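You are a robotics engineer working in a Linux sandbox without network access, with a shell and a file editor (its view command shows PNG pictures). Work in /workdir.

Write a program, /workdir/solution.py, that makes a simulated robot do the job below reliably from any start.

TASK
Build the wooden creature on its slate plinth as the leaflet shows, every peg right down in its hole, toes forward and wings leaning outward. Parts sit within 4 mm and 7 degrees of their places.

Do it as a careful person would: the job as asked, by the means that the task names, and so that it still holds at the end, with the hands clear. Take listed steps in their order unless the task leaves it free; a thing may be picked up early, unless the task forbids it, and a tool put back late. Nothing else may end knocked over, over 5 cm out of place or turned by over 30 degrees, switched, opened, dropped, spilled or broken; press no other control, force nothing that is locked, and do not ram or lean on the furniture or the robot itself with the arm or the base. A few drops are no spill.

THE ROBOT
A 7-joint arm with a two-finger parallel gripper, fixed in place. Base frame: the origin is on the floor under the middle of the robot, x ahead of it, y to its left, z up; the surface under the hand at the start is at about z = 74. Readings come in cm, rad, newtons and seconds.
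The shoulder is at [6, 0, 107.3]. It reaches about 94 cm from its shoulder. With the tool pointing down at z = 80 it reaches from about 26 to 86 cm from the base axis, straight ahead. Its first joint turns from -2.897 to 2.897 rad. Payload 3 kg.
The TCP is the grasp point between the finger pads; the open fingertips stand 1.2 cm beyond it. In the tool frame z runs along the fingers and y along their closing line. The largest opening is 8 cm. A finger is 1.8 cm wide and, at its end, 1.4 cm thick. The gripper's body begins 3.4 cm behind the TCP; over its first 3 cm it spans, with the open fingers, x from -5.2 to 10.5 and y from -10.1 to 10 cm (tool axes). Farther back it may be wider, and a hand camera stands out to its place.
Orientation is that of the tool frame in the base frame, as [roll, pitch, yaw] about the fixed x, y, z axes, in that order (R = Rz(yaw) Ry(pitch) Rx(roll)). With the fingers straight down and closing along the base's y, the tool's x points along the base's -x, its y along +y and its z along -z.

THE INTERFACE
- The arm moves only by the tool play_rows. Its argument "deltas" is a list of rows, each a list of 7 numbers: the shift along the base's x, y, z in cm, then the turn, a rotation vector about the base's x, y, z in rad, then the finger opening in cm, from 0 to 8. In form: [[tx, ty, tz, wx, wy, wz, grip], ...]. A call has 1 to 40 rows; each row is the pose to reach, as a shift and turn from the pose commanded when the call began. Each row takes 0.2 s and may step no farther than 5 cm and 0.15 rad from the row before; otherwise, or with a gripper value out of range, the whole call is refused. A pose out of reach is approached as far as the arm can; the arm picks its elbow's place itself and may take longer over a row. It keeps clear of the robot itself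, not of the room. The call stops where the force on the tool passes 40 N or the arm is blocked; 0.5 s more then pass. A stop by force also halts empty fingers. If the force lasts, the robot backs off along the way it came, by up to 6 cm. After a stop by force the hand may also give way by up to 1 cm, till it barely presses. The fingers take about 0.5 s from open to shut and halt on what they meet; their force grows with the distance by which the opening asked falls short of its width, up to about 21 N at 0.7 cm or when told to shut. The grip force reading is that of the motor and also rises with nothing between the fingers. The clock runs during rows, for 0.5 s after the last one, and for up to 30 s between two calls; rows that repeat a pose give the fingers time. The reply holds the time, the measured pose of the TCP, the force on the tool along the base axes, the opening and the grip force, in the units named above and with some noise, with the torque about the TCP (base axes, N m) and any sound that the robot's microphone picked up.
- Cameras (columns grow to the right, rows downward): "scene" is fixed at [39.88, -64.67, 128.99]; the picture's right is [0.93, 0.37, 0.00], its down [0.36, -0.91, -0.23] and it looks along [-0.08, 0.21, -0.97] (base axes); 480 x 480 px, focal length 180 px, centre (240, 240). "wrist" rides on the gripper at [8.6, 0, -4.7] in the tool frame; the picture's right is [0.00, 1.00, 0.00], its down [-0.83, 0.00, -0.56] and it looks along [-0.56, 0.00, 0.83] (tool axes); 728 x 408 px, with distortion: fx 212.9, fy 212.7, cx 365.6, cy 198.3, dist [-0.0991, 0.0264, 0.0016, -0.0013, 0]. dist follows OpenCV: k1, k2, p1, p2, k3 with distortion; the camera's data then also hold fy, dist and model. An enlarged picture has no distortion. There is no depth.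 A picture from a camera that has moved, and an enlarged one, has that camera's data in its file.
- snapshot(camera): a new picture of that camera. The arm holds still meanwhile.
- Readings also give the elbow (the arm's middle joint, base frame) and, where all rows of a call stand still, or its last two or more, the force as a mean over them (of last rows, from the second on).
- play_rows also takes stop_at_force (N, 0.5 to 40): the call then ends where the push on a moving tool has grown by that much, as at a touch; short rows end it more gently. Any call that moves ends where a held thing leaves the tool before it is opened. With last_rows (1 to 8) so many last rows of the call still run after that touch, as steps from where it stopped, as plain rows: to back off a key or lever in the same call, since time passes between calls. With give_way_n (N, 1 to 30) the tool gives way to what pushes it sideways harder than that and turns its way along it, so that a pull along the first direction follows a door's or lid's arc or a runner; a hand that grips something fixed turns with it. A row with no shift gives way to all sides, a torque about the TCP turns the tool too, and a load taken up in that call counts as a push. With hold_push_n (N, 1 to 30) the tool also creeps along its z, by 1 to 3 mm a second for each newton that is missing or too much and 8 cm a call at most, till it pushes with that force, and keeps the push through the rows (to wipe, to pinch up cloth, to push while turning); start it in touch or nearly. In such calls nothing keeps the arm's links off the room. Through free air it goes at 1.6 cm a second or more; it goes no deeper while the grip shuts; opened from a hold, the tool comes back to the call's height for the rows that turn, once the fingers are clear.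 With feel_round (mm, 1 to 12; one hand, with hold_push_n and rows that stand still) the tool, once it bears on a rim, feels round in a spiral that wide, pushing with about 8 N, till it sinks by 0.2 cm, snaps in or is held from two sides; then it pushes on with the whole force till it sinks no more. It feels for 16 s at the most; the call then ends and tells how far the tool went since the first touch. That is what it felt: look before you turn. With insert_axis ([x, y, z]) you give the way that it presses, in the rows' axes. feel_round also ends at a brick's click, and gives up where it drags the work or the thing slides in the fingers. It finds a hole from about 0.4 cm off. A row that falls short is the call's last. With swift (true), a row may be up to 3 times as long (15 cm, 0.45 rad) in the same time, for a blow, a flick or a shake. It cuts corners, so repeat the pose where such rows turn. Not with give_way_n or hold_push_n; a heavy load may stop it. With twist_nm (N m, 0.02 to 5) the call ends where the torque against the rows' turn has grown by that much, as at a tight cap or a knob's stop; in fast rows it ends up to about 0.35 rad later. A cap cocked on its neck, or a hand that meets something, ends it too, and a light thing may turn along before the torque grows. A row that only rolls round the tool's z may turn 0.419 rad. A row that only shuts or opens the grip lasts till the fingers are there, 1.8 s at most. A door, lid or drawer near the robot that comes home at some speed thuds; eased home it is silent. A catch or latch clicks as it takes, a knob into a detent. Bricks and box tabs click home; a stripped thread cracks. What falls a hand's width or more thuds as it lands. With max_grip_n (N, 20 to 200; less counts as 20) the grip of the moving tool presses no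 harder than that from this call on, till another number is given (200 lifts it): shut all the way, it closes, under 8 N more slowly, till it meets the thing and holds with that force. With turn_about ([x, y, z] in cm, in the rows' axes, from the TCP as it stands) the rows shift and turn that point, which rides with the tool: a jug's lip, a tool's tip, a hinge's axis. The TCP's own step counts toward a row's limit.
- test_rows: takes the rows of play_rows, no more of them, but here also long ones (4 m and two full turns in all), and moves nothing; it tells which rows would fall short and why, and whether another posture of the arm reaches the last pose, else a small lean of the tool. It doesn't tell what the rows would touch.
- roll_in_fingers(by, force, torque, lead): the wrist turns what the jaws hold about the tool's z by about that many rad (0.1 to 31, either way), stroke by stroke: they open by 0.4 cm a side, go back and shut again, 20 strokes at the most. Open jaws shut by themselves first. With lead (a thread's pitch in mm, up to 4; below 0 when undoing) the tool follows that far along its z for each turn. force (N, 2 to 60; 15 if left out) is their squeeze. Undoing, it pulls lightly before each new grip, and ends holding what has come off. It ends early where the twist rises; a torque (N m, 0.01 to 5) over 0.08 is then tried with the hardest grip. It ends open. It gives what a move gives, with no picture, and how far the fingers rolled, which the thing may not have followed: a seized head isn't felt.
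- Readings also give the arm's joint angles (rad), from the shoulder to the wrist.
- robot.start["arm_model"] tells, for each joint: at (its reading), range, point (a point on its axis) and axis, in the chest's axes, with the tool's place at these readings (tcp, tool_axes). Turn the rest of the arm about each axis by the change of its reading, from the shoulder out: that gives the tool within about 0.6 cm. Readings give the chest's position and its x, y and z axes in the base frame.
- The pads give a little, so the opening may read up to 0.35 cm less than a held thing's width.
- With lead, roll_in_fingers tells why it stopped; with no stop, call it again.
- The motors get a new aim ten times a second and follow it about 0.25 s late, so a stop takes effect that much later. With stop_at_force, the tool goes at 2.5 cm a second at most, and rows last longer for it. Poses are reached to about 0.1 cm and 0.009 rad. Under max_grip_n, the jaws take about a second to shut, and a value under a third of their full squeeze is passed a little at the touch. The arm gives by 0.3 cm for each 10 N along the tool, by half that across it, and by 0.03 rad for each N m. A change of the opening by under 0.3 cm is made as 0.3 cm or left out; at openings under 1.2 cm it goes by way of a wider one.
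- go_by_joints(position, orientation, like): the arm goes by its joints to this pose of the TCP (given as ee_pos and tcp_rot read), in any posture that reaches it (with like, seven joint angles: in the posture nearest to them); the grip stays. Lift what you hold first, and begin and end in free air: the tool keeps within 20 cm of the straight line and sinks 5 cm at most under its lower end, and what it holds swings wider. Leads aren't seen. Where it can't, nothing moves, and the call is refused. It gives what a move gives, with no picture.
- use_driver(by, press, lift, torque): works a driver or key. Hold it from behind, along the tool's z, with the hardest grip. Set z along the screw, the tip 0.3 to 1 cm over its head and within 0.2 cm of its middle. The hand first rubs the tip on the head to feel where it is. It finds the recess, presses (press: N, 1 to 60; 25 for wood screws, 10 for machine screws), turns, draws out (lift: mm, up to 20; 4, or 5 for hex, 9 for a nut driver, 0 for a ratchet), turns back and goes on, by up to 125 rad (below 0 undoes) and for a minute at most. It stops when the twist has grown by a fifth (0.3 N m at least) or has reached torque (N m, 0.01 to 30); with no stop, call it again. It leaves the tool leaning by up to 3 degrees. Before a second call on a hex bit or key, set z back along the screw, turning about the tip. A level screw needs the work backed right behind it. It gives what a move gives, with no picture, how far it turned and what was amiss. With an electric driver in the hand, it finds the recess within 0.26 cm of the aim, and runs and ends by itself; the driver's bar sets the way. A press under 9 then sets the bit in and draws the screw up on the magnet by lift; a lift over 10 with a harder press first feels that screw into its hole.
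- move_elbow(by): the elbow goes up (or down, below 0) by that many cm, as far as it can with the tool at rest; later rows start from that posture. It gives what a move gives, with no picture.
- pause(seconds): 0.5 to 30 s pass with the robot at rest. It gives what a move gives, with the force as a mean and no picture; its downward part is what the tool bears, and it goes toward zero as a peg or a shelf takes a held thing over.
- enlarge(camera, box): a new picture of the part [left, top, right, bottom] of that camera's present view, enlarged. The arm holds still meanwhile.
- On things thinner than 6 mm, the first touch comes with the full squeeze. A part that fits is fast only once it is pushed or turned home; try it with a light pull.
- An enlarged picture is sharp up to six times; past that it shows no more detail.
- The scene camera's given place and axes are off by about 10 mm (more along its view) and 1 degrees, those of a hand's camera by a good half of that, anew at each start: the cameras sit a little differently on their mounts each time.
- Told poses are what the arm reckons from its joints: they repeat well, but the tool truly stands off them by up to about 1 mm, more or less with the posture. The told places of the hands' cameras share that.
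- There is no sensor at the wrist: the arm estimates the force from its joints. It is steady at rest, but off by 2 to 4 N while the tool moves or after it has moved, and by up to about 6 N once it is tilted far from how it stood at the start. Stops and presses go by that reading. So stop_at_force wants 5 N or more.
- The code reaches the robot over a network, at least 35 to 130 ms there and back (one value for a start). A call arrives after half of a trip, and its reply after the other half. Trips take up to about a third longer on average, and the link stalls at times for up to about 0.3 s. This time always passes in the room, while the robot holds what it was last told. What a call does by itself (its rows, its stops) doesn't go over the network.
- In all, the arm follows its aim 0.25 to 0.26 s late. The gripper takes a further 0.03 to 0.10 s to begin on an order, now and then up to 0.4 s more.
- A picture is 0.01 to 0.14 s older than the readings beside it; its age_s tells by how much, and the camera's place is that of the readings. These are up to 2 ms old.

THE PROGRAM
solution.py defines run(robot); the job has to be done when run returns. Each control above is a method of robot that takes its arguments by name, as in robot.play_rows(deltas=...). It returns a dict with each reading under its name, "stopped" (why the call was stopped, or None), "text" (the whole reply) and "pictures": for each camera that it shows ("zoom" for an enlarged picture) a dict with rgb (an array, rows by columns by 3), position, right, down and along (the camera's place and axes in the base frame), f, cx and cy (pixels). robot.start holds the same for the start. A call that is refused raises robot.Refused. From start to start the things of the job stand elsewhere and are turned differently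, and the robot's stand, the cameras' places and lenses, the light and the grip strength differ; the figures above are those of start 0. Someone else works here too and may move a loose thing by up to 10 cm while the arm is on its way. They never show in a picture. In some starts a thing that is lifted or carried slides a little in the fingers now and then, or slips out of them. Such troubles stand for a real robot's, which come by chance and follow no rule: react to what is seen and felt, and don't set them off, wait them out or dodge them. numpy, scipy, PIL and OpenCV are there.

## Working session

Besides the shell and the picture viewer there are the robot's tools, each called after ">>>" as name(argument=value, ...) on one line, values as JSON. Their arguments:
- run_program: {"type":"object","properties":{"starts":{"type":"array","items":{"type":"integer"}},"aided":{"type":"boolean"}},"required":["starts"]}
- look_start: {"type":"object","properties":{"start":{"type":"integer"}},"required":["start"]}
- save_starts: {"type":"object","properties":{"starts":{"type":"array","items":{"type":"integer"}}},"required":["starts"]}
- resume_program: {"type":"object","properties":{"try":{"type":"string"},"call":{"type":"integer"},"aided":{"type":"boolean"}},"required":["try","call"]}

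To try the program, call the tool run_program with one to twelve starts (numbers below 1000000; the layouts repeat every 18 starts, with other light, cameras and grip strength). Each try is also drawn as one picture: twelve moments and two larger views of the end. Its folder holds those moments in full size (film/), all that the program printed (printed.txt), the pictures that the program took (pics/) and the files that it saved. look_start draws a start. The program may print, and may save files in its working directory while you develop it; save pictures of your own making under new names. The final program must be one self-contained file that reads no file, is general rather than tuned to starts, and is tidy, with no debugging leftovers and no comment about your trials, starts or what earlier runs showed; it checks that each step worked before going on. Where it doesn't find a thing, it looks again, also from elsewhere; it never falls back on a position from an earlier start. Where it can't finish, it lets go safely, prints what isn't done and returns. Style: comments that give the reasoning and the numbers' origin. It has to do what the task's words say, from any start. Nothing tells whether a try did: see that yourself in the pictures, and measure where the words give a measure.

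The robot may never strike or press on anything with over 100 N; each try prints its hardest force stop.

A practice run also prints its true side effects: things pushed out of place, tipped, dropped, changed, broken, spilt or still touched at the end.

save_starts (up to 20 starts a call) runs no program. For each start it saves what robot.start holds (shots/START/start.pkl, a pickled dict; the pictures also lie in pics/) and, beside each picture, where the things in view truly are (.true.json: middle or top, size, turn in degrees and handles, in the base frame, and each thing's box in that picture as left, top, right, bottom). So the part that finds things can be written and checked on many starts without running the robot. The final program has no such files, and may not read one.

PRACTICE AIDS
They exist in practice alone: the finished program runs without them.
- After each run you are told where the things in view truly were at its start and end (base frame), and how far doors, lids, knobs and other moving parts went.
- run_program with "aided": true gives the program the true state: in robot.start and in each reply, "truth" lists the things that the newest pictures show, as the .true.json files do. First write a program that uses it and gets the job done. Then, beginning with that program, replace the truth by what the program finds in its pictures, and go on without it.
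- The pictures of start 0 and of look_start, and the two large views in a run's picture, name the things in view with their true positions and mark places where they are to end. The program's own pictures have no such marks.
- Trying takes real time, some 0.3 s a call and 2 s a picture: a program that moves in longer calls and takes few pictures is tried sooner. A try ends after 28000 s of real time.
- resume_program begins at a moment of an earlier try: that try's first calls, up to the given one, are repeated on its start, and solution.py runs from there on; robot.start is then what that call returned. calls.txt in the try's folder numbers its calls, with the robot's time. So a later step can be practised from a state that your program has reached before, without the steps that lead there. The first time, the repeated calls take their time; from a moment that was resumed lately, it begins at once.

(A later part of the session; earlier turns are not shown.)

```bash
cd /workdir/dev/src; cat 40_planning.py
```

```text
# ---------------------------------------------------------------------------- room to move

class Heights:
    """How high things stand on and around the board, widened by several margins.

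    The hand always comes from above, so all that is under a thing's top counts as taken.
    """
    CELL, LOW, SIZE = 0.125, np.array([-70.0, -55.0]), np.array([1120, 880])
    MARGINS = np.array([0.1, 0.25, 0.5, 0.9, 1.5, 2.2])
    ARM_MARGINS = np.array([0.5, 1.5, 3.0])
    RISES = np.array([0.05, 0.07, 0.35, 0.63, 1.05, 1.54])      # heights are better known than places

    def __init__(self, board, things, under=None):
        self.board, self.into = board, inverse(board)
        if under is None:
            self.layers = np.zeros((len(self.MARGINS), *self.SIZE), np.float32)
            self.layers += (TABLE - MAT + self.RISES)[:, None, None]
        else:
            self.layers = under.layers.copy()
        for thing in things:
            for (corners, _), planes in zip(thing.shape.pieces, thing.shape.planes):
                T = self.into @ thing.T
                self._add(carry(T, corners), planes @ inverse(T))

    def plus(self, things):
        return Heights(self.board, things, self)

    def _add(self, corners, planes):
        low, high = (np.clip((v - self.LOW) / self.CELL, 0, self.SIZE).astype(int)
                     for v in (corners.min(0)[:2] - 2.5, corners.max(0)[:2] + 2.5))
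        if np.any(high <= low):
            return
        x, y = (self.LOW[i] + (np.arange(low[i], high[i]) + 0.5) * self.CELL for i in (0, 1))
        top, bottom = np.full((len(x), len(y)), corners[:, 2].max()), -np.inf
        for a, b, c, d in planes:
            z = -(a * x[:, None] + b * y + d - 0.01) / (c if abs(c) > 1e-4 else 1e-4)
            top, bottom = (np.minimum(top, z), bottom) if c > -1e-4 else (top, np.maximum(bottom, z))
        top = np.where((top > bottom) & (top > corners[:, 2].min()), top, -99).astype(np.float32)
        for layer, margin, rise in zip(self.layers, self.MARGINS, self.RISES):
            disc = cv2.getStructuringElement(cv2.MORPH_ELLIPSE, (2 * round(margin / self.CELL) + 1,) * 2)
            patch = layer[low[0]:high[0], low[1]:high[1]]
            np.maximum(patch, cv2.dilate(top, disc) + rise, out=patch)

    def _cells(self, local):
        i, j = (np.clip((local[..., k] - float(self.LOW[k])) / self.CELL, 0, int(self.SIZE[k]) - 1).astype(np.int32) for k in (0, 1))
        return i * int(self.SIZE[1]) + j

    def top(self, points, layer=0):
        """The height of what stands at these places, or within that layer's margin of them."""
        cells = self._cells(carry(self.into, points))
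        return self.layers[layer].ravel()[cells] - self.RISES[layer] + self.board[2, 3]

    def room(self, poses, points):
        """For each pose, the widest margin that all the points keep; 0 if they keep none."""
        poses, points = np.float32(self.into @ np.asarray(poses)), np.float32(points)
        kept = np.full(len(poses), len(self.MARGINS))
        for some in (points[::12], points):     # a few points rule out most poses, and fast
            free = np.flatnonzero(kept)
            local = poses[free, :3, :3] @ some.T + poses[free, :3, 3:]
            cells, z = self._cells(np.moveaxis(local, 1, -1)), local[:, 2]
            for k, layer in enumerate(self.layers):
                clear = (z > layer.ravel()[cells]).all(1) & (kept[free] > k)
                kept[free[~clear]] = k
                free, cells, z = free[clear], cells[clear], z[clear]
        return np.r_[0, self.MARGINS][kept]

    def balls(self):
        """On a 1 cm grid, how low the middle of one of the arm's balls may come, for each of ARM_MARGINS."""
        tops = self.layers[0].reshape(self.SIZE[0] // 8, 8, -1, 8).max((1, 3))
        lows = []
        for radius in Kinematics.BALL + self.ARM_MARGINS:
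            x, y = np.mgrid[-int(radius):int(radius) + 1, -int(radius):int(radius) + 1]
            squared = radius ** 2 - x ** 2 - y ** 2
            lows.append(grey_dilation(tops, footprint=squared > 0, structure=np.sqrt(np.abs(squared))))
        return np.array(lows)

    def arm_room(self, centres):
        """For each posture, how many of the margins all of its balls keep."""
        local = carry(self.into, centres)
        i, j = np.moveaxis(np.clip((local[..., :2] - self.LOW).astype(int), 0, self.SIZE // 8 - 1), -1, 0)
        return (local[..., 2] > self.balls[:, i, j]).all(-1).sum(0)

    def finger_room(self, poses, opening):
        room = np.full(len(poses), np.inf)
        for side in finger_poses(0):
            fingers, free = poses @ side, room > 0
            fingers[:, :3, 3] += fingers[:, :3, 1] * np.reshape(opening, (-1, 1)) / 2
            room[free] = np.minimum(room[free], self.room(fingers[free], FINGER.skin(0.4)))
        return room

    def gripper_room(self, poses, opening):
        """The hand's body is sampled coarsely, so 0.4 cm of its margin do not count."""
        poses = np.asarray(poses)
        room = self.finger_room(poses, opening)
        room[room > 0] = np.clip(self.room(poses[room > 0], HAND.skin(1.2)) - 0.4, 0, room[room > 0])
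        return room


class Kinematics:
    """The arm's model, to tell beforehand how well it reaches a pose."""
    SHOULDER = np.array([6.0, 0.0, 107.3])
    BALL = 5.3                  # the links are covered with balls of this radius
    # The forearm's balls, back from the wrist and to the left: it bends round the wrist on that side.
    FOREARM = np.array([(38, 0), (32, 0), (26, 0), (21, 0.5), (16, 1.5), (16, 4.5), (11, 3), (11, 6), (5.5, 4.5),
                        (5.5, 7.5), (0, -1), (0, 4.5), (0, 8.5)])

    def __init__(self, start):
        model, axes, chest = start["arm_model"], np.array(start["chest axes"]).T, np.array(start["chest position"])
        self.at, (self.low, self.high) = np.array(model["at"]), np.array(model["range"]).T.copy()
        self.low[3] = 0.45      # here the elbow is stretched; beyond, it would bend the other way
        self.points, self.axes = np.array(model["point"]) @ axes.T + chest, unit(np.array(model["axis"]) @ axes.T)
        self.tool = pose(axes @ model["tcp"] + chest, Rotation.from_matrix(axes @ np.array(model["tool_axes"]).T).as_matrix())
        self.cross = np.array([np.cross(np.eye(3), axis) for axis in self.axes])
        _, _, (points,), (axes,) = self.forward(np.array([(0, 0.5, 0, 1.7, 0, 0.9, 0)]))
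        self.back, self.left = np.sign(axes[4] @ (points[3] - points[4])), np.sign(axes[5] @ EY)

    def forward(self, q):
        """For many postures: the tool's place and axes, and the joints' points and axes."""
        R, t, points, axes = np.tile(np.eye(3), (len(q), 1, 1)), np.zeros((len(q), 3)), [], []
        for point, axis, K, angle in zip(self.points, self.axes, self.cross, (q - self.at).T[..., None, None]):
            points.append(R @ point + t)
            axes.append(R @ axis)
            R = R @ (np.eye(3) + np.sin(angle) * K + (1 - np.cos(angle)) * (K @ K))
            t = points[-1] - R @ point
        return R @ self.tool[:3, 3] + t, R @ self.tool[:3, :3], np.stack(points, 1), np.stack(axes, 1)

    def solve(self, poses, q, steps, elbow_up=False):
        """Goes from the postures q by the least joint motion, as the robot does; also tells which got there."""
        for step in range(steps + 1):
            p, R, points, axes = self.forward(q)
            turns = turn_vector(poses[:, :3, :3] @ R.transpose(0, 2, 1))
            error = np.c_[(poses[:, :3, 3] - p) / 30, turns][..., None]     # 30 cm count as much as a radian
            if step == steps or not elbow_up and np.abs(error).max() < 1e-3:
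                break
            J = np.concatenate([np.cross(axes, p[:, None] - points) / 30, axes], 2).transpose(0, 2, 1)
            ease = np.zeros((len(q), 7, 1))
            if elbow_up and step < steps - 3:
                ease[:, :3, 0] = 0.1 * np.cross(axes[:, :3], points[:, 3:4] - points[:, :3])[..., 2]
            JT = J.transpose(0, 2, 1)
            inverted = JT @ np.linalg.inv(J @ JT + 1e-4 * np.eye(6))
            move = (inverted @ error + np.clip(ease - inverted @ (J @ ease), -0.2, 0.2))[..., 0]
            move *= 0.5 / np.maximum(np.abs(move).max(1), 0.5)[:, None]
            q = np.clip(q + move, self.low + 0.08, self.high - 0.08)
        return q, np.linalg.norm(error[..., 0], axis=1) < 0.005

    def strain(self, q, heights):
        """How near postures come to the joints' limits and the links to things; infinite where they would touch."""
        p, R, points, axes = self.forward(q)
        forearm = points[:, None, 4] + (self.FOREARM * (self.back, self.left)) @ axes[:, 4:6]
        wrist = p[:, None] - np.array([[17], [21], [25]]) * R[:, None, :, 2]
        near = np.array([np.inf, 1.5, 0.4, 0])[heights.arm_room(np.concatenate([forearm, wrist], 1))]
        tight = np.maximum(0, 0.5 - np.minimum(q - self.low, self.high - q))
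        stretched = np.maximum(0, 1.15 - q[:, 3])           # from here on, less than 4 cm of reach are left
        return near + 6 * (tight ** 2).sum(1) + 3 * stretched ** 2 + 0.12 * q[:, 4] ** 2

    def reach(self, poses, heights):
        """The easiest posture with the elbow up for each pose, out of three ways to set the wrist, and its strain."""
        poses, wrists = np.asarray(poses), np.array([(0, 0.9), (1.5, 0.9), (-1.5, 0.9)])
        many, (twist, bend) = np.repeat(poses, len(wrists), 0), np.tile(wrists, (len(poses), 1)).T
        azimuth = np.arctan2(many[:, 1, 3], many[:, 0, 3] - self.SHOULDER[0])
        q = np.tile([0, 0.5, 0, 1.7, 0, 0, (self.low[6] + self.high[6]) / 2], (len(many), 1))
        q[:, 0], q[:, 4], q[:, 5] = azimuth, twist, bend
        _, R, _, axes = self.forward(q)
        q[:, 6] += (turn_vector(many[:, :3, :3] @ R.transpose(0, 2, 1)) * axes[:, 6]).sum(1).clip(-2.6, 2.6)
        q, there = self.solve(many, q, 20, elbow_up=True)
        strain = np.where(there, self.strain(q, heights), np.inf).reshape(len(poses), -1)
        return q.reshape(len(poses), -1, 7)[np.arange(len(poses)), strain.argmin(1)], strain.min(1)


# ---------------------------------------------------------------------------- grasps

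GAP = 0.3                       # each finger passes a part by at least this much
SPARE = 0.2                     # a part in a rough grasp may have to be let go so much above the table


class Grasps:
    """Ways to hold a part: the tool's poses in the part's frame, with widths and costs.

    Firm grasps square the part up between the pads; the others will do to lift it, but not to set it in.
    Grasps of the same way differ by a small shift only.
    """

    def __init__(self, found, firm):
        self.poses, self.widths, self.costs, ways = map(np.array, zip(*found))
        self.ways, self.firm = np.unique(ways, axis=0, return_inverse=True)[1].ravel(), firm
        self.dev_pinches = ways[:, 0]  # DEV


def pad_places(skin, width):
    """Places of the pads about a pinch, with how poor their hold is there. The skin is in the tool's frame."""
    x, y, z = skin.T
    out = np.abs(y) - width / 2
    faces = [skin[(out > -0.09) & (side * y > 0)] for side in (1, -1)]
    proud, wide, high = skin[out > 0.07], skin[out > GAP - 0.1], skin[z < -2.9 + 0.3]
    for dx, dz in itertools.product((0, 0.25, -0.25, 0.5, -0.5, 0.75, -0.75), (0, -0.35, -0.6, -0.75, -0.9, -1.05)):
        def under_pad(points, margin, back=PAD_Z[0]):
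            return ((np.abs(points[:, 0] - dx) < PAD_X + margin) & (points[:, 2] - dz < PAD_Z[1] + margin)
                    & (points[:, 2] - dz > back - margin))
        rise, aside = dz - high[:, 2], high[:, 0] - dx
        if (under_pad(proud, 0.08).any() or under_pad(wide, 0.08, -9).any()
                or np.any((rise > 2.9) & (np.abs(aside) < 2.5) | (rise > 3.8) & (aside > -5.7))):
            continue
        # The pads' corners count less: there the hold depends on how well the part was located.
        area = min(under_pad(f, 0).sum() + under_pad(f, -0.2).sum() for f in faces) * 0.12 ** 2 / 2
        if area > 0.15:
            yield (dx, 0, dz), 0.55 / (area + 0.1) + 0.3 * np.hypot(dx, dz + 0.35)


@functools.lru_cache(maxsize=None)
def firm_grasps(shape):
    """The pads on each of the part's pinches, coming from all round."""
    skin, found = shape.skin(0.12), []
    for pinch, (centre, line, cost) in enumerate(shape.pinches):
        across = (skin - centre) @ line
        near = np.linalg.norm(np.cross(skin - centre, line), axis=1) < 0.35
        low, high = across[near].min(), across[near].max()
        centre, width = centre + line * (low + high) / 2, high - low
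        first = unit(np.cross(line, np.cross(line, EZ if abs(line[2]) < 0.9 else EY)))
        # A push on the peg tries to turn the part about the closing line, which only friction resists.
        cost += 0.3 * abs(np.cross(centre, EZ) @ line)
        for step, side in itertools.product(range(48), (1, -1)):
            approach = turn(line * step * np.pi / 24) @ first
            T = pose(centre, np.c_[np.cross(side * line, approach), side * line, approach])
            found += [(T @ pose(shift), width, cost + poor, (pinch, step, side))
                      for shift, poor in pad_places(carry(inverse(T), skin), width)]
    return Grasps(found, True)


def holding_places(skin, cell=0.1):
    """Tries the pads all over a part, whose skin is given in the tool's axes; gives places, widths and costs.

    They hold where the two spots that they touch lie opposite, the part does not taper much there,
    and it lies well within the pads: with less than 0.35 cm of overlap, they ride up over its edge.
    """
    low = skin[:, ::2].min(0) - 1.3
    cells = np.round((skin[:, ::2] - low) / cell).astype(int)
    size, pad = cells.max(0) + 14, np.ones((19, 18))        # rows run along the tool's x, columns along its z
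    flat, touches, spots, taper, bulge, shallow = np.ravel_multi_index(cells.T, size), [], [], 0, 0, False
    for y in (skin[:, 1], -skin[:, 1]):
        relief = np.full(size.prod(), y.min() - 1)
        np.maximum.at(relief, flat, y)
        relief = np.float32(relief.reshape(size))
        touch = cv2.dilate(relief, pad, anchor=(5, 9))
        weight = np.exp((y - y.max()) / 0.05)
        total, x, z = (cv2.sepFilter2D(np.bincount(flat, weight * v, size.prod()).reshape(size), -1, pad[0], pad[:, 0],
                                       anchor=(5, 9), borderType=cv2.BORDER_CONSTANT) for v in (1, skin[:, 0], skin[:, 2]))
        touches.append(touch)
        spots.append(np.stack([x, z]) / (total + 1e-300))
        # How the touch changes if the pad is 0.3 cm off, and what the pad has to pass on its way in.
        taper = np.maximum(taper, cv2.morphologyEx(touch, cv2.MORPH_GRADIENT, np.ones((7, 5))))
        bulge = np.maximum(bulge, np.maximum.accumulate(touch, 1) - touch)
        shallow = shallow | np.array([touch - cv2.dilate(relief, pad[2:-2, :-short], anchor=(5, 7)) > 0.2 for short in (4, 5, 7)])
    width = sum(touches)
    skew = np.linalg.norm(spots[0] - spots[1], axis=0) / np.maximum(width, 0.1)
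    good = (width > 0.5) & (width < 8 - 2 * GAP) & (taper < 0.35) & (skew < 0.35) & (bulge < 0.1) & ~shallow[0]
    i, j = np.nonzero(good[:, :round((1.3 + 2.9) / cell)])  # any deeper, and the part would meet the palm
    places = np.c_[low[0] + i * cell, (touches[0] - touches[1])[i, j] / 2, low[1] + j * cell]
    return places, width[i, j], 0.8 + 4 * taper[i, j] + 3 * skew[i, j] + 0.4 * shallow[1:, i, j].sum(0)


@functools.lru_cache(maxsize=6)
def rough_holds(shape, axes):
    """For each attitude of the hand, its holding places about the centre of mass of a part with these axes."""
    skin, holds = (shape.skin(0.1) - shape.centre_of_mass) @ np.reshape(axes, (3, 3)).T, []
    for yaw, roll, pitch in itertools.product(np.arange(24) * np.pi / 24, np.arange(-3, 4) * 0.17, np.arange(-4, 5) * 0.2):
        R = turn(yaw * EZ) @ turn(roll * EX) @ turn(pitch * EY + np.pi * EY)
        places, widths, costs = holding_places(skin @ R)
        some = np.round(places[:, 0] / 0.1) % 2 == 0        # across the fingers, every other one will do
        holds.append((R, places[some], widths[some], costs[some] + 0.1 * np.abs(places[some, 0])))
    return holds


def rough_grasps(thing, heights):
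    """Ways to lift a part out of a tight place: for each attitude of the hand, the best few that the fingers fit."""
    centre, found = carry(thing.T, thing.shape.centre_of_mass), []
    for way, (R, places, widths, costs) in enumerate(rough_holds(thing.shape, tuple(thing.T[:3, :3].ravel()))):
        tools = np.tile(pose(R=R), (len(places), 1, 1))
        tools[:, :3, 3] = centre + places @ R.T
        room = heights.finger_room(tools, widths + 2 * GAP)
        order = np.argsort(costs + 0.1 / np.maximum(room, 0.01))
        order = order[room[order] > 0]
        # One for each 1.5 cm along the part and each 0.6 cm of depth.
        for k in order[np.unique(np.floor(places[order][:, ::2] / (1.5, 0.6)), axis=0, return_index=True)[1]]:
            found += [(inverse(thing.T) @ tools[k] @ flip, widths[k], costs[k], (-1, way, side))
                      for side, flip in enumerate(finger_poses(0))]
    return Grasps(found, False) if found else None


class Station:
    """A pose of a part, where it is or is to be, with the cost of each grasp there."""

    def __init__(self, shape, T, heights, kinematics, into=None, grasps=None, among=True):
        """into is the thing that takes the part's peg here; among marks the grasps that are worth working out."""
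        grasps = grasps or firm_grasps(shape)
        self.T, self.into, self.grasps = T, into, grasps
        # A horn is round, so it can be taken, and set in, turned any way about its axis.
        spins = [pose(R=turn(EZ * a)) for a in np.arange(24 if shape is HORN and grasps.firm else 1) * np.pi / 12]
        tools = np.stack([T @ spin @ grasps.poses for spin in spins])
        tilt = np.arccos(np.clip(-tools[..., 2, 2], -1, 1))
        roll = np.abs(tools[..., 2, 1])
        costs = np.where((tilt < 1.6) & (roll < 0.55) & among, 0.6 * tilt ** 2 + 2 * roll ** 2, np.inf)
        spin, grasp = np.nonzero(np.isfinite(costs))
        room = np.full(len(grasp), np.inf)
        for back in (0, 1.5, 4):
            free = room > 0
            backed = tools[spin[free], grasp[free]] @ pose((0, 0, -back))
            room[free] = np.minimum(room[free], heights.gripper_room(backed, grasps.widths[grasp[free]] + 2 * GAP))
        costs[spin, grasp] += np.where(room > 0, 0.1 / np.maximum(room, 0.01), np.inf)
        spin, grasp = np.nonzero(np.isfinite(costs))
        if len(grasp):
            _, first, same = np.unique(spin * len(grasps.ways) + grasps.ways[grasp], return_index=True, return_inverse=True)
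            lowest = tools[spin[first], grasp[first]].copy()
            lowest[:, 2, 3] -= 0.3
            q, strain = kinematics.reach(lowest, heights)
            # The hand has to get there and away again, with the part and without it.
            away = lowest @ pose((0, 0, -4))
            away[:, 2, 3] += 2
            q, there = kinematics.solve(away, q, 6)
            costs[spin, grasp] += ((strain + np.where(there, kinematics.strain(q, heights), np.inf)) / 2)[same]
        self.tools, self.costs = tools[costs.argmin(0), np.arange(costs.shape[1])], costs.min(0)


class Move:
    """The cheapest grasp that suits two stations. The cost takes in the move itself, and what is to follow."""

    def __init__(self, here, there, onward=0.0):
        grasps = here.grasps
        costs = 2.5 + grasps.costs + here.costs + there.costs + onward
        k = costs.argmin()
        self.cost, self.width, self.firm, self.into = costs[k], grasps.widths[k], grasps.firm, there.into
        self.risk = grasps.costs[k] + here.costs[k] if np.isfinite(self.cost) else np.inf       # that of the taking alone
        self.on_part = inverse(here.T) @ here.tools[k]
        self.goal = there.tools[k] @ inverse(self.on_part)
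        self.dev = f"{self.cost:.1f} p{grasps.dev_pinches[k]} w{self.width:.1f} g{grasps.costs[k]:.1f} t{np.degrees(np.arccos(-here.tools[k][2, 2].clip(-1, 1))):.0f}/{np.degrees(np.arccos(-there.tools[k][2, 2].clip(-1, 1))):.0f} c{here.costs[k]:.1f}/{there.costs[k]:.1f} {there.into.shape.name if there.into else 'table'}"  # DEV


def cheapest(moves):
    return min(moves, key=lambda move: move.cost)


def costs_onward(stops, goal):
    """For each stop, the cost of the way from it to the goal, by up to two other stops."""
    rest = {stop: Move(stop, goal).cost for stop in stops}
    for _ in range(2):
        rest = {stop: min([rest[stop]] + [Move(stop, on, rest[on]).cost for on in stops if rest[on] < rest[stop]])
                for stop in stops}
    return rest
```

```bash
cd /workdir/dev/src; cat 50_arm.py
```

```text
# ---------------------------------------------------------------------------- moving the arm

DOWN = np.diag([-1.0, 1.0, -1.0])       # fingers down; the wrist camera is on the robot's side and looks outward


def radial(point):
    return np.arctan2(point[1], point[0] - Kinematics.SHOULDER[0])


def glide(A, B, extra=0):
    """The straight way between two poses, as a function of its share; extra adds full turns of the wrist."""
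    swing = turn_onto(A[:3, 2], B[:3, 2])
    roll = turn_vector(A[:3, :3].T @ swing.T @ B[:3, :3])[2]
    roll -= 2 * np.pi * np.sign(roll) * extra
    swing = turn_vector(swing)

    def way(t):
        return pose(A[:3, 3] + t * (B[:3, 3] - A[:3, 3]), turn(t * swing) @ A[:3, :3] @ turn(t * roll * EZ))
    way.length, way.angle = apart(A, B)[0], np.hypot(np.linalg.norm(swing), roll)
    return way


def chain(poses):
    return [glide(A, B) for A, B in zip(poses, poses[1:])]


def stepped(ways, length, angle, eased=False):
    """Poses along the ways, no farther apart than length and angle."""
    poses = []
    for way in ways:
        n = int(np.ceil(max(way.length / length, way.angle / angle) * (1.25 if eased else 1)))
        t = np.arange(1, n + 1) / max(n, 1)
        poses += map(way, t - np.sin(2 * np.pi * t) / (8 * np.pi) if eased else t)
        poses += [way(1)] * (eased and n > 0)       # the arm lags, so it would cut the corner without this
    return poses


class Arm:
    def __init__(self, robot):
        self.robot, self.kinematics = robot, Kinematics(robot.start)
        self.grip = min(robot.start["opening"], 8)
        self.load = None        # what is held: a Thing whose pose is in the tool frame
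        self.note(robot.start)

    def note(self, reply):
        self.T = pose(reply["ee_pos"], Rotation.from_euler("xyz", reply["tcp_rot"]).as_matrix())
        self.q, self.force = np.array(reply["joint angles"]), np.array(reply["wrist_force"])
        self.opening, self.stopped = reply["opening"], reply["stopped"]

    def rows(self, poses):
        """Rows count from the measured pose, so that each call makes up for what the last fell short by."""
        return [[*map(float, P[:3, 3] - self.T[:3, 3]), *map(float, turn_vector(P[:3, :3] @ self.T[:3, :3].T)),
                 float(self.grip)] for P in poses]

    def play(self, poses, **options):
        """Goes through the poses; tells whether it got to the end without a stop."""
        while poses:
            count = next((k for k, P in enumerate(poses) if k == 40 or apart(P, self.T)[1] > 2.8), len(poses))
            self.note(self.robot.play_rows(deltas=self.rows(poses[:count]), **options))
            if self.stopped or apart(self.T, poses[count - 1])[0] > 1:
                return False
            poses = poses[count:]
        return True

    def move(self, T, step=2.0, **options):
        return self.play(stepped([glide(self.T, T)], step, 0.1) or [T], **options)

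    def settle(self, T, point=(0, 0, 0)):
        """Brings a point of the tool to where T puts it. The joints stick within about 0.5 mm of their aim."""
        for _ in range(4):
            miss = carry(T, point) - carry(self.T, point)
            if apart(self.T, T)[1] > 0.012:
                self.move(T)
            elif np.linalg.norm(miss) > 0.04:
                self.move(shifted(self.T, 0.75 * miss))

        self.grip = np.clip(opening, 0, 8)
        self.play([self.T] * 2)

    def room(self, poses, heights):
        room = heights.gripper_room(poses, self.opening if self.load else max(self.grip, self.opening))
        if self.load:
            room = np.minimum(room, heights.room(poses, carry(self.load.T, self.load.shape.skin(0.4))))
        return room

    def follow(self, q, ways):
        """The postures that the arm will pass through on the ways; None if it gets stuck."""
        postures = [q]
        for P in stepped(ways, 4, 0.25):
            (q,), (there,) = self.kinematics.solve(P[None], q[None], 6)
            if not there:
                return None
            postures.append(q)
        return np.array(postures)

    def passable(self, ways, heights):
        postures = self.follow(self.q, ways)
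        return postures is not None and np.isfinite(self.kinematics.strain(postures, heights).max())

    def plan_way(self, goal, heights, then, extra):
        """Up, across and down, no higher than needed. Gives a cost, the three ways, and whether to raise the elbow."""
        start, kinematics = self.T, self.kinematics
        ends = np.clip(self.room([start, goal], heights).min(), 0.5, 1.5)
        hanging = np.vstack([HAND.corners, FINGER.corners] + [carry(load.T, load.shape.corners) for load in [self.load] if load])
        onward = chain([goal, *then])
        for rise in (0, 2, 4, 6, 8, 10, 13, 16, 19, 22, 26, 30):
            z = min(start[2, 3], goal[2, 3]) + rise
            corners = [shifted(T, EZ * max(0, z - T[2, 3])) for T in (start, goal)]
            ways = [glide(start, corners[0]), glide(*corners, extra), glide(corners[1], goal)]
            # A long way leads above all loose parts (7 cm), for one may have been moved since it was seen.
            if ways[1].length > 15 and min(carry(T, hanging)[:, 2].min() for T in corners) < MAT + 7.5:
                continue
            if self.room([corners[0]] + stepped(ways[1:2], 1.5, 0.1), heights).min() < (1.5 if rise else ends):
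                continue
            up = self.follow(self.q, ways[:1])
            across = None if up is None or ways[1].angle > 5.8 else self.follow(up[-1], ways[1:2])
            if across is None:
                return None
            if not np.isfinite(kinematics.strain(across, heights).max()):
                continue
            # The elbow drifts aside as the arm moves about. Raised, it is where the planning takes it to be.
            (raised,), (fine,) = kinematics.solve(corners[1][None], across[-1:], 16, elbow_up=True)
            options = []
            for q, effort in [(across[-1], 0.3 * abs(raised[2] - across[-1, 2])), (raised, 0.06)][:1 + fine]:
                down = self.follow(q, ways[2:] + onward)
                if down is not None:
                    strains = kinematics.strain(np.vstack([(q + across[-1]) / 2, down]), heights)
                    options.append(((strains.max() + strains[-1]) / 2 + effort + 0.2 * ways[1].angle, ways, q is raised))
            return min(options, key=lambda option: option[0], default=None)
        return None

    def in_reach(self, poses):
        """The robot's own verdict."""
        poses = poses[::-1][::len(poses) // 38 + 1][::-1]
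        return not poses or "fall short" not in self.robot.test_rows(deltas=self.rows(poses))["text"]

    def run_along(self, ways, onward=()):
        if not self.in_reach(stepped([*ways, *onward], 8, 0.4)):
            return False
        if not self.play(stepped(ways, 3.0 if self.load else 4.5, 0.14, eased=True)):
            raise Trouble(f"the arm was stopped on its way ({self.stopped})")
        return True

    def go_by_rows(self, goal, heights, then=()):
        """Tries the wrist's turn both ways round; then are poses that have to be in reach afterwards."""
        options = []
        for extra in (0, 1):
            if not options or options[0][0] > 1.5:
                options += filter(None, [self.plan_way(goal, heights, then, extra)])
        cost, ways, raise_elbow = min(options, key=lambda option: option[0], default=(np.inf, None, None))
        if not np.isfinite(cost):
            return False
        onward = chain([goal, *then])
        if not raise_elbow:
            return self.run_along(ways, onward)
        if not self.run_along(ways[:2]):
            return False
        before = self.q, self.T  # DEV
        self.note(self.robot.move_elbow(by=30))
        log("    elbow", np.round([before[0][2], self.q[2], self.kinematics.solve(self.T[None], before[0][None], 16, True)[0][0, 2]], 2), np.round(apart(before[1], self.T), 2), self.stopped or "")  # DEV
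        return self.passable(ways[2:] + onward, heights) and self.run_along(ways[2:], onward)

    def way_out(self, T, q, heights):
        """Small steps from a cramped or far-flung pose to one high above the things, with the fingers down.

        Of all ways to go on, the ten most promising are kept. Gives the poses, and the posture at their end.
        """
        def steps(T, room):
            inward, upright = -level(radial(T[:3, 3])), turn_vector(turn_onto(T[:3, 2], -EZ))
            aside, upright = np.cross(EZ, inward), turn(upright * 0.12 / max(np.linalg.norm(upright), 0.12))
            # While the fingers are still among things, there is but one safe way.
            ways = (EZ, -T[:3, 2], inward, inward + EZ, aside, -aside, 0 * EZ) if room else [EZ if self.load else -T[:3, 2]]
            return [pose(T[:3, 3] + 2 * unit(way), R @ T[:3, :3]) for R in (np.eye(3), upright) for way in ways]

        paths, postures, rooms, seen = [[T]], q[None], self.room([T], heights), set()
        for _ in range(60):
            parent, poses = map(np.array, zip(*[(k, step) for k, path in enumerate(paths) for step in steps(path[-1], rooms[k])]))
            postures, there = self.kinematics.solve(poses, postures[parent], 6)
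            rooms, before = self.room(poses, heights), rooms[parent]
            left = (np.maximum(110 - poses[:, 2, 3], 0) + 10 * np.maximum(np.arccos(np.clip(-poses[:, 2, 2], -1, 1)) - 0.6, 0)
                    + np.maximum(np.linalg.norm(poses[:, :2, 3] - Kinematics.SHOULDER[:2], axis=1) - 60, 0))
            costs = left + 2 * self.kinematics.strain(postures, heights) + 4 * np.maximum(1.5 - rooms, 0)
            kept = []
            for k in np.argsort(costs):
                place = tuple(np.round(poses[k, :3, 2:] * (15, 1)).ravel())
                if there[k] and costs[k] < np.inf and rooms[k] >= min(before[k], 0.5) and place not in seen and len(kept) < 10:
                    kept.append(k)
                    seen.add(place)
            if not kept:
                break
            paths, postures, rooms = [paths[parent[k]] + [poses[k]] for k in kept], postures[kept], rooms[kept]
            if left[kept[0]] == 0:
                return paths[0], postures[0]
        raise Trouble("the arm finds no way")

    def go_up(self, heights):
        if not self.play(self.way_out(self.T, self.q, heights)[0]):
            raise Trouble(f"the arm was stopped on its way up ({self.stopped})")

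    def travel(self, goal, heights, then=()):
        """Goes to the goal, if need be by way of a place high above the things and a change of posture there."""
        if self.go_by_rows(goal, heights, then):
            return
        log("    by way out")  # DEV
        way, posture = self.way_out(goal, self.kinematics.reach([goal], heights)[0][0], heights)
        self.go_up(heights)
        if self.go_by_rows(goal, heights, then):
            return
        aloft, *way = way[::-1]
        if not self.go_by_rows(aloft, heights, [*way, *then]):
            log("    by joints")  # DEV
            try:        # this may stray 20 cm sideways and 5 cm down
                self.note(self.robot.go_by_joints(position=aloft[:3, 3].tolist(), like=posture.tolist(),
                                                  orientation=Rotation.from_matrix(aloft[:3, :3]).as_euler("xyz").tolist()))
            except self.robot.Refused as refusal:
                raise Trouble("the arm can't change its posture") from refusal
            if not self.passable(chain([aloft, *way, *then]), heights):
                raise Trouble("the arm finds no way there")
        if not self.play(way):
            raise Trouble(f"the arm was stopped on its way ({self.stopped})")

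    def blockers(self):
        return [Thing(PALM, self.T)] + [Thing(FINGER, self.T @ F) for F in finger_poses(self.opening)]


class Camera:
    """The wrist camera, with its true mount and its colour balance."""

    def __init__(self, arm):
        self.arm, self.lens = arm, arm.robot.start["pictures"]["wrist"]
        self.told = inverse(arm.T) @ View(self.lens).told
        self.mount, self.grey = np.eye(4), np.full(3, 130.0)

    def shoot(self, target, field):
        """An enlarged picture of field cm to all sides of the target."""
        lens, (height, width) = self.lens, self.lens["rgb"].shape[:2]
        x, y, depth = carry(inverse(self.arm.T @ self.told @ self.mount), target)
        off = np.array([x, y]) / depth
        off *= 1 + lens["dist"][0] * (off @ off) + lens["dist"][1] * (off @ off) ** 2
        half = np.clip(lens["f"] * field / depth, height / 12, height / 2) * np.array([width / height, 1])
        centre = np.clip(lens["f"] * off + (lens["cx"], lens["cy"]), half, (width, height) - half)
        reply = self.arm.robot.enlarge(camera="wrist", box=np.r_[centre - half, centre + half].round(1).tolist())
        return View(reply["pictures"]["zoom"], self.mount, self.grey, self.arm.blockers())

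    def stand(self, target, sight, distance, R):
        """The tool's pose, turned as R, from which the camera sees the target along sight."""
        return pose(target - distance * sight - R @ (self.told @ self.mount)[:3, 3], R)

    def look(self, target, sight, distance, field, heights, turns=None):
        """Sees the target along sight, with as little turning as may be; None if it can't be done."""
        if turns is None:
            turns = [self.arm.T[:3, :3]] + [turn((radial(target) + yaw) * EZ) @ turn(pitch * EY) @ DOWN
                                            for yaw in np.arange(-3, 5) * np.pi / 4 for pitch in (0, -0.35, 0.35)]
        seen = [sight @ R @ self.told[:3, :3] for R in turns]
        # The fingers fill the lower third of the picture.
        stands = [self.stand(target, sight, distance + more, R) for R, (x, y, z) in zip(turns, seen)
                  if abs(x) < 0.8 * z and -0.62 * z < y < 0.05 * z for more in (0, 4)]
        stands = [T for T, room in zip(stands, self.arm.room(stands, heights) if stands else ()) if room >= 1.5]
        if not stands:
            return None
        costs = self.arm.kinematics.reach(stands, heights)[1] + [
            0.8 * apart(T, self.arm.T)[1] + 0.1 * np.linalg.norm((T @ self.told)[:3, 3] - target) for T in stands]
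        for k in np.argsort(costs)[:3]:
            try:
                if np.isfinite(costs[k]):
                    self.arm.travel(stands[k], heights)
                    return self.shoot(target, field)
            except Trouble:
                pass
        return None


def slanting(azimuth, tilt):
    """A line of sight that leans from straight down toward the azimuth."""
    return np.sin(tilt) * level(azimuth) - np.cos(tilt) * EZ
```

```bash
cd /workdir/dev/src; cat 60_workshop.py 70_routes.py
```

```text
# ---------------------------------------------------------------------------- what is where

def usual(shape, T):
    """Where two poses look alike, these parts are more likely to be upright."""
    return 0.85 if shape in (BODY, HEAD, TAIL, RED_CREST, ORANGE_CREST) and T[2, 2] < 0.8 else 1.0


class Workshop:
    """The robot's picture of the board and the parts, kept up to date by looking."""

    def __init__(self, robot):
        self.arm = Arm(robot)
        self.camera = Camera(self.arm)
        self.parts = []
        self.find_plinth()

    def set_board(self, board):
        self.board, self.holders = board, board_fittings(board)
        self.plinth = Thing(PLINTH, shifted(board, PLINTH_HEIGHT * EZ))
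        self.furniture = Heights(board, [Thing(BOARD, board), Thing(SURROUNDINGS, board), *self.holders])

    def things(self, without=None):
        return [thing for thing in (self.plinth, *self.holders, *self.parts) if thing is not without]

    def heights(self, without=None):
        return self.furniture.plus([thing for thing in (self.plinth, *self.parts) if thing is not without])

    def floor(self, points):
        """The height of table, mat or plinth under these places."""
        x, y, _ = carry(inverse(self.board), points).T
        on_mat = (x > BOARD_X[0]) & (x < BOARD_X[1]) & (y > BOARD_Y[0]) & (y < BOARD_Y[1])
        on_plinth = np.all(np.abs(carry(inverse(self.plinth.T), points)[..., :2]) < (8.5, 4.8), axis=-1)
        return np.where(on_plinth, MAT + PLINTH_HEIGHT, np.where(on_mat, MAT, TABLE))

    def unexplored(self):
        """Until the parts are found, the tallest one (the tail in its holder) may be anywhere."""
        return self.heights().plus([Thing(Shape("parts", "any").box((-50, 50), (-30, 40), (0, 10.5)).done(10.0), self.board)])

    def board_views(self):
        """Wide pictures, first the one at hand, then from high up all around."""
        yield View(self.arm.robot.start["pictures"]["scene"])
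        for azimuth in (0, -0.7, 0.7, -1.4, 1.4):
            self.arm.move(shifted(self.arm.T, (115 - self.arm.T[2, 3]) * EZ), 4)
            self.arm.move(pose(Kinematics.SHOULDER + 48 * level(azimuth) + 8 * EZ, turn(azimuth * EZ) @ DOWN), 4)
            yield View(self.arm.robot.snapshot(camera="wrist")["pictures"]["wrist"])

    def find_plinth(self):
        """Finds the board, then calibrates the wrist camera on the plinth's edges and holes."""
        for wide in self.board_views():
            board, score = find_board(wide)
            if score < 0.7:
                continue
            self.set_board(board)
            target, heights = self.plinth.T[:3, 3], self.unexplored()
            view = self.camera.look(target, slanting(radial(target), 0.2), 26, 13, heights)
            plinth, score = find_plinth(view, self.plinth.T, 6) if view else (None, 0)
            if score > 0.12:
                break
        else:
            raise Trouble("the plinth is not to be seen")
        mat = view.project(carry(plinth, np.stack(np.broadcast_arrays(
            np.arange(-18, 18.0)[:, None], np.arange(-14, -6.0), -PLINTH_HEIGHT), -1)))[0]
        self.camera.grey = np.median(view.sample(mat, view.raw)[view.shows(mat)], 0)
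        view.balance(self.camera.grey)
        self.set_board(shifted(plinth, -PLINTH_HEIGHT * EZ))
        views, target = [], plinth[:3, 3]
        # Sideways steps show how the camera is turned, turns of the hand where it sits: (yaw, pitch, azimuth, tilt).
        for yaw, pitch, azimuth, tilt in ((0, 0, 1.2, 0.6), (0, 0, -1.2, 0.6), (0, -0.3, 0, 0.85), (1.5, 0, 1.5, 0.3),
                                          (1.5, 0.5, 0, 0.3), (-1.5, 0.4, -1.5, 0), (-1.5, -0.25, -1.5, 0.7), (0, 0, 0, 0.4)):
            if view:
                near, score = find_plinth(view, plinth, 2)
                near, agree = fit(PLINTH, near, [view], spread=(1, 1, 1, 0.02, 0.02, 0.1))
                if agree > 0.4:
                    views.append((view, inverse(view.T) @ near))
                    self.camera.mount, plinth = calibrate(views, plinth, self.camera.mount)
            R = turn((radial(target) + yaw) * EZ) @ turn(pitch * EY) @ DOWN
            view = self.camera.look(target, slanting(radial(target) + azimuth, tilt), 17, 9, heights, [R])
        if len(views) < 4:
            raise Trouble("the camera could not be calibrated")
        self.set_board(shifted(plinth, -PLINTH_HEIGHT * EZ))

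    def wide_views(self, targets, azimuth=0.0):
        """A picture of 15 cm to all sides of each target."""
        heights, views = self.unexplored(), []
        for target in targets:
            tilt = 0.45 if azimuth else 0.35 if np.linalg.norm(target[:2]) > 65 else 0.1
            turns = [turn((heading(self.board) - np.pi / 2) * EZ) @ turn(pitch * EY) @ DOWN for pitch in (0.25, 0)]
            sight = slanting(radial(target) + azimuth, tilt)
            views.append(self.camera.look(target, sight, 28, 15, heights, turns) or self.camera.look(target, sight, 28, 15, heights))
        return [view for view in views if view]

    def survey_views(self, azimuth=0.0):
        """Overlapping pictures of the board and of the table around it."""
        return self.wide_views(carry(self.board, [(x, y, 0) for x, y in (
            (-30, 8), (-30, -15), (0, -15), (30, -15), (30, 8), (15, 24), (-15, 24))]), azimuth)

    def close_views(self, target, field, count=3):
        """Pictures of a place from well apart, out of those that the arm can get."""
        heights, views = self.heights(), []
        sights = [(1.45, 0.55), (0, 0.75), (-1.45, 0.55), (0.7, 0.7), (-0.7, 0.7), (0, 0.2), (2.6, 0.4), (-2.6, 0.4)]
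        if (target - self.arm.T[:3, 3]) @ level(radial(target) + np.pi / 2) < 0:
            sights[0], sights[2] = sights[2], sights[0]
        for azimuth, tilt in sights:
            if len(views) < count:
                views += filter(None, [self.camera.look(target, slanting(radial(target) + azimuth, tilt),
                                                        max(14, 1.7 * field + 3), field, heights)])
        if not views:
            raise Trouble("the camera can't get near enough")
        return views

    def spots(self, view, colour, known):
        """Where the view shows paint of this colour that the known things do not account for."""
        cm = view.f / (view.T[2, 3] - MAT)
        mask = view.mask(colour) * ~view.covered([*known, *view.blockers], int(0.4 * cm))
        mask = cv2.GaussianBlur(mask, (0, 0), 0.45 * cm)
        rows, columns = np.nonzero((mask > 0.4) & (mask >= cv2.dilate(mask, np.ones((int(2.5 * cm) | 1,) * 2))))
        places = view.on_level(np.c_[columns, rows], MAT + 1)
        # The leaflet, the shirt and the books carry pictures of the creature.
        free = (self.furniture.top(places) < MAT + 2.2) & (np.linalg.norm(places - view.T[:3, 3], axis=1) < 48)
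        return thinned(places[free], 1.5)

    def recognise(self, shapes, spot, views, others, hints=()):
        """For each of the shapes, its best fit near the spot, as (score, Thing); the best first.

        hints are things that may well be there.
        """
        def merit(view):
            pixel, depth = view.project(spot)
            return view.shows(pixel, 2 * view.f / depth) * view.f / depth * unit(view.T[:3, 3] - spot)[2] ** 2

        views = sorted((view for view in views if view.shows(view.project(spot)[0])), key=merit, reverse=True)[:3]
        if not views:
            return []
        guesses = sorted(((score * usual(shape, T), Thing(shape, T)) for shape in shapes
                          for score, T in silhouette_guesses(views[0], shape, spot, self.floor(spot))), key=lambda g: -g[0])
        hints = [*hints, *(Thing(shape, holder.T, holder) for holder in self.holders for shape in shapes if shape in
                           holder.takes and np.linalg.norm(carry(holder.T, shape.middle)[:2] - spot[:2]) < 6)]
        best = {}
        for k, (promise, guess) in enumerate([(1, hint) for hint in hints] + guesses[:24]):
            so_far = max([0, *(score for score, _ in best.values())])
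            if promise < 0.3 or so_far > 0.65 and (k > len(hints) + 6 or promise < guesses[0][0] - 0.2):
                break
            score, thing = self.refit(guess, views, others, (0.7, 0.4, 0.25, 0.15))
            if score > best.get(guess.shape, (0,))[0]:
                best[guess.shape] = score, thing
        return sorted(best.values(), key=lambda b: -b[0])

    def refit(self, guess, views, others, reaches):
        """Fits a loose part; gives the score and the part anew."""
        if guess.into:
            T, agree = fit(guess.shape, guess.T, views, others, reaches, (0.2, 0.2, 0.07, 0.02, 0.02, 0.04), frame=guess.T)
        else:
            T, agree = fit(guess.shape, guess.T, views, others, reaches, (1, 1, 0.7, 0.2, 0.2, 0.3), floor=self.floor)
        thing, skin = Thing(guess.shape, T, guess.into), carry(T, guess.shape.skin(0.4))
        score = agree * paint_share(guess.shape, T, views, others) * usual(guess.shape, T)
        if not guess.into:      # it neither sinks into things nor floats above them
            off = max((self.floor(skin) - skin[:, 2]).max(), (skin[:, 2] - np.maximum(self.floor(skin), self.furniture.top(skin))).min(), 0)
            score /= 1 + off ** 2 + any(overlap(thing, holder) for holder in self.holders)
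        return score, thing

    def lacking(self, parts):
        lacking = list(KIT)
        for thing in parts:
            lacking.remove(thing.shape)
        return lacking

    def take_stock(self, views):
        """Adds the parts that are not yet known and show in the views."""
        for colour in ("teal", "purple", "red", "orange", "yellow", "cream"):
            shapes = [shape for shape in dict.fromkeys(self.lacking(self.parts)) if shape.colour == colour]
            found, sure, tried = [], [], []
            for view in views if shapes else ():
                for spot in self.spots(view, colour, self.parts):
                    pixel = np.round(view.project(spot)[0]).astype(int)
                    if view.covered(sure, 3)[pixel[1], pixel[0]] or any(np.linalg.norm(spot - t) < 1.5 for t in tried):
                        continue
                    tried.append(spot)
                    fits = self.recognise(shapes, spot, views, self.things() + sure)
                    found += fits
                    sure += [thing for score, thing in fits[:1] if score > 0.65]
            for score, thing in sorted(found, key=lambda f: -f[0]):
                if (score > 0.35 and thing.shape in self.lacking(self.parts)
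                        and not any(overlap(thing, other) for other in self.parts)):
                    thing.score = score  # DEV
                    self.parts.append(thing)
            self.dev_found = getattr(self, "dev_found", []) + found  # DEV

    def update(self, views):
        """Forgets the loose parts that the views don't find in their places, and adds those that they do show."""
        for thing in [thing for thing in self.parts if not thing.seat]:
            showing = [view for view in views if view.shows(view.project(carry(thing.T, thing.shape.corners))[0]).all()]
            if showing and self.refit(thing, showing, self.things(without=thing), (0.2, 0.15))[0] < 0.45:
                log("  forgets", thing.shape.name, thing.middle.round(1))  # DEV
                self.parts.remove(thing)
        self.take_stock(views)

    def search(self, near=None):
        """Looks for parts that are lacking: around a place, then all over, then all over from the sides."""
        if near is not None:
            spot = np.r_[near[:2], MAT]
            self.update([view for azimuth in (1.4, -1.4) for view in self.wide_views([spot], azimuth)])
        for azimuth in (0, 1.3, -1.3):
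            if self.lacking(self.parts):
                self.update(self.survey_views(azimuth))
        log("searched, lacking", [s.name for s in self.lacking(self.parts)])  # DEV




# ---------------------------------------------------------------------------- how a part gets to its seat

class Router:
    """Plans the moves of parts for the workshop as it stands."""

    def __init__(self, shop):
        self.shop, self.kinematics = shop, shop.arm.kinematics
        self.failed = []        # shapes, and the grasps on them that have not worked

    def start(self, thing, heights, grasps=None):
        """The part where it is. A grasp costs more for each one like it that has failed."""
        here = Station(thing.shape, thing.T, heights, self.kinematics, grasps=grasps)
        for shape, on_part in self.failed:
            if shape is thing.shape:
                off = inverse(thing.T @ on_part) @ here.tools
                here.costs += 1.0 * ((np.linalg.norm(off[:, :3, 3], axis=1) < 1.2) & (np.abs(off[:, 1, 1]) > 0.96))
        return here

    def rough_start(self, thing, heights):
        grasps = rough_grasps(thing, heights)
        return grasps and self.start(thing, heights, grasps)

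    def ease(self, thing, heights):
        """The cost of the best grasp of any kind on a part where it is."""
        starts = filter(None, (self.start(thing, heights), self.rough_start(thing, heights)))
        return min((here.costs + here.grasps.costs).min() for here in starts)

    def holders(self, thing, heights):
        """The part in each free holder of its kind, either way round."""
        shape, taken = thing.shape, [other.into for other in self.shop.parts if other is not thing]
        turns = {HORN: 1, RUFF: 1, FRONT_LEG: 4}.get(shape, 2)
        others = Heights(self.shop.board, [other for other in self.shop.parts if other is not thing])
        places = [(holder, holder.T @ pose(R=turn(2 * np.pi * k / turns * EZ))) for holder in self.shop.holders
                  if shape in holder.takes and holder not in taken for k in range(turns)]
        return [Station(shape, T, heights, self.kinematics, holder) for holder, T in places
                if others.room([T], shape.skin(0.4))[0] >= 0.5]

    def free_spot(self, thing, heights):
        """A place on the bare table, in easy reach, with as much room around it as may be."""
        x, y = np.meshgrid(np.arange(-36, 37.0, 2), np.arange(-18, 30.0, 2))
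        spots = carry(self.shop.board, np.c_[x.ravel(), y.ravel(), 0 * x.ravel()])
        floor, room = self.shop.floor(spots), np.zeros(len(spots))
        for radius in np.arange(1, 15.0):
            rim = spots[:, None] + circle(radius, 0, n=24)
            rise = heights.top(rim, 3) - floor[:, None]
            # Under the part the top has to be level; farther out, things may be as high as the hand's underside.
            free = np.abs(rise) < 0.2 if radius < thing.shape.radius + 1.5 else rise < 0.35 * radius - 1
            room += free.all(1) & (room == radius - 1)
        away = np.abs(np.linalg.norm(spots[:, :2] - Kinematics.SHOULDER[:2], axis=1) - 50)
        best = np.argmax(room - 0.02 * away ** 2 - 0.02 * np.linalg.norm(spots - thing.middle, axis=1)
                         - 99 * ((room < thing.shape.radius + 1) | (floor > MAT)))
        return np.r_[spots[best, :2], floor[best]]

    def laid(self, shape, down, spot, height, heights):
        """The part with its centre of mass so high over a spot, turned each of the eight ways that there is room for."""
        turns = [turn((radial(spot) + yaw) * EZ) @ turn_onto(down, -EZ) for yaw in np.arange(8) * np.pi / 4]
        poses = [pose(spot + height * EZ - R @ shape.centre_of_mass, R) for R in turns]
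        room = heights.room([shifted(T, 0.45 * EZ) for T in poses], shape.skin(0.4))
        return [Station(shape, T, heights, self.kinematics) for T, kept in zip(poses, room) if kept >= 0.5]

    def table(self, thing, heights):
        """The part on a free spot in each of its steady poses, and a wing also on top of the empty holders.

        Up there the fingers get far enough down its thin edges to lean over, as they must to stand it up.
        """
        shape, spot, stations = thing.shape, self.free_spot(thing, heights), []
        downs = shape.rests[:shape.steady]
        if shape in WINGS:      # it can't be turned over
            downs = [min(downs, key=lambda down: thing.T[2, :3] @ down)]
            face = unit(EY - (LEAN if shape is LEFT_WING else -LEAN) * EZ) * np.sign(downs[0][1])
            for holder in self.shop.holders:
                if holder.takes[0] in (FRONT_LEG, HIND_LEG, NECK, TAIL):
                    stations += self.laid(shape, face, holder.T[:3, 3], 0.3, heights)
        for down in downs:
            stations += self.laid(shape, down, spot, ((shape.corners - shape.centre_of_mass) @ down).max(), heights)
        return stations

    def plan(self, thing, goal, bearer, heights, now=None, holders=True):
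        """The first move of the part's cheapest way to the goal.

        With now, the heights as they are, the part is taken early, to wait at a stop until things stand as in heights.
        """
        here, there = self.start(thing, now or heights), Station(thing.shape, goal, heights, self.kinematics, bearer)
        best, stops = Move(here, there, np.inf if now else 0), []
        # A move costs 3 at the very least, so stops are worth working out only if the way so far is dear.
        for worth_trying, more in ((6.5, self.holders), (9, self.table)):
            if best.cost <= worth_trying:
                return best
            stops += more(thing, heights)
            onward = costs_onward(stops, there)
            best = cheapest([best] + [Move(here, stop, onward[stop]) for stop in stops if holders or not stop.into])
        here = self.rough_start(thing, now or heights)
        if here:
            costs = here.costs + here.grasps.costs
            among = costs <= min(np.sort(costs)[:400][-1], best.cost - 5)
            best = cheapest([best] + [
                Move(here, Station(thing.shape, shifted(stop.T, SPARE * EZ), heights, self.kinematics, None, here.grasps, among),
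                     onward[stop]) for stop in stops if not stop.into and onward[stop] < best.cost - 3])
        return best

    def in_the_way_of(self, thing):
        """A loose part whose removal makes the part easier to take, or at least comes nearer to that."""
        shop = self.shop
        near = sorted((other for other in shop.parts if other is not thing and not other.seat
                       and np.linalg.norm(other.middle - thing.middle) < 20), key=lambda o: np.linalg.norm(o.middle - thing.middle))
        def without(some):
            return self.ease(thing, shop.furniture.plus([t for t in (shop.plinth, *shop.parts) if t not in (thing, *some)]))

        now, gone = without([]), near
        best = without(gone)
        if not best < now - 1:
            return None
        for other in near[::-1]:        # put back those that do no harm
            if without([t for t in gone if t is not other]) < min(best + 0.5, now - 1):
                gone = [t for t in gone if t is not other]
        return min(gone, key=lambda other: self.ease(other, shop.heights(without=other)), default=None)

    def gets_harder(self, thing, now, later):
        """Whether the part is going to lose a good share of its easy grasps."""
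        before, after = (np.exp(-Station(thing.shape, thing.T, heights, self.kinematics).costs).sum() for heights in (now, later))
        return after < 0.6 * before

    def first_of(self, seats, loose):
        """Of the open seats of a step, as (shape, goal, bearer), the number of the one to fill first, and its part."""
        parts = [thing for thing in loose if any(thing.shape is shape for shape, _, _ in seats)]
        if len(parts) == len(seats) == 1:
            return 0, parts[0]
        heights, starts = self.shop.heights(), {}
        for thing in parts:
            around = self.shop.heights(without=thing)
            stops = self.holders(thing, around) if abs(thing.T[2, 2]) < 0.9 and thing.shape is not HORN else []
            starts[thing] = self.start(thing, around), stops, min(self.ease(thing, around), 10)

        def costs(seat, before):
            shape, goal, bearer = seat
            there = Station(shape, goal, heights.plus([Thing(*other[:2]) for other in before]), self.kinematics, bearer)
            by_table = 10 + 3 * min(there.costs.min(), 20)      # a rough guess, to tell the seats apart
            return {thing: min([Move(here, there).cost, by_table + ease]
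                               + [Move(here, stop, rest).cost for stop, rest in costs_onward(stops, there).items()])
                    for thing, (here, stops, ease) in starts.items() if thing.shape is shape}

        options = []
        for k, seat in enumerate(seats):
            second = costs(seats[1 - k], [seat]) if len(seats) == 2 else {}
            options += [(cost + min([c for other, c in second.items() if other is not thing], default=0), k, thing)
                        for thing, cost in costs(seat, []).items()]
        return min(options, key=lambda option: option[0])[1:]
```

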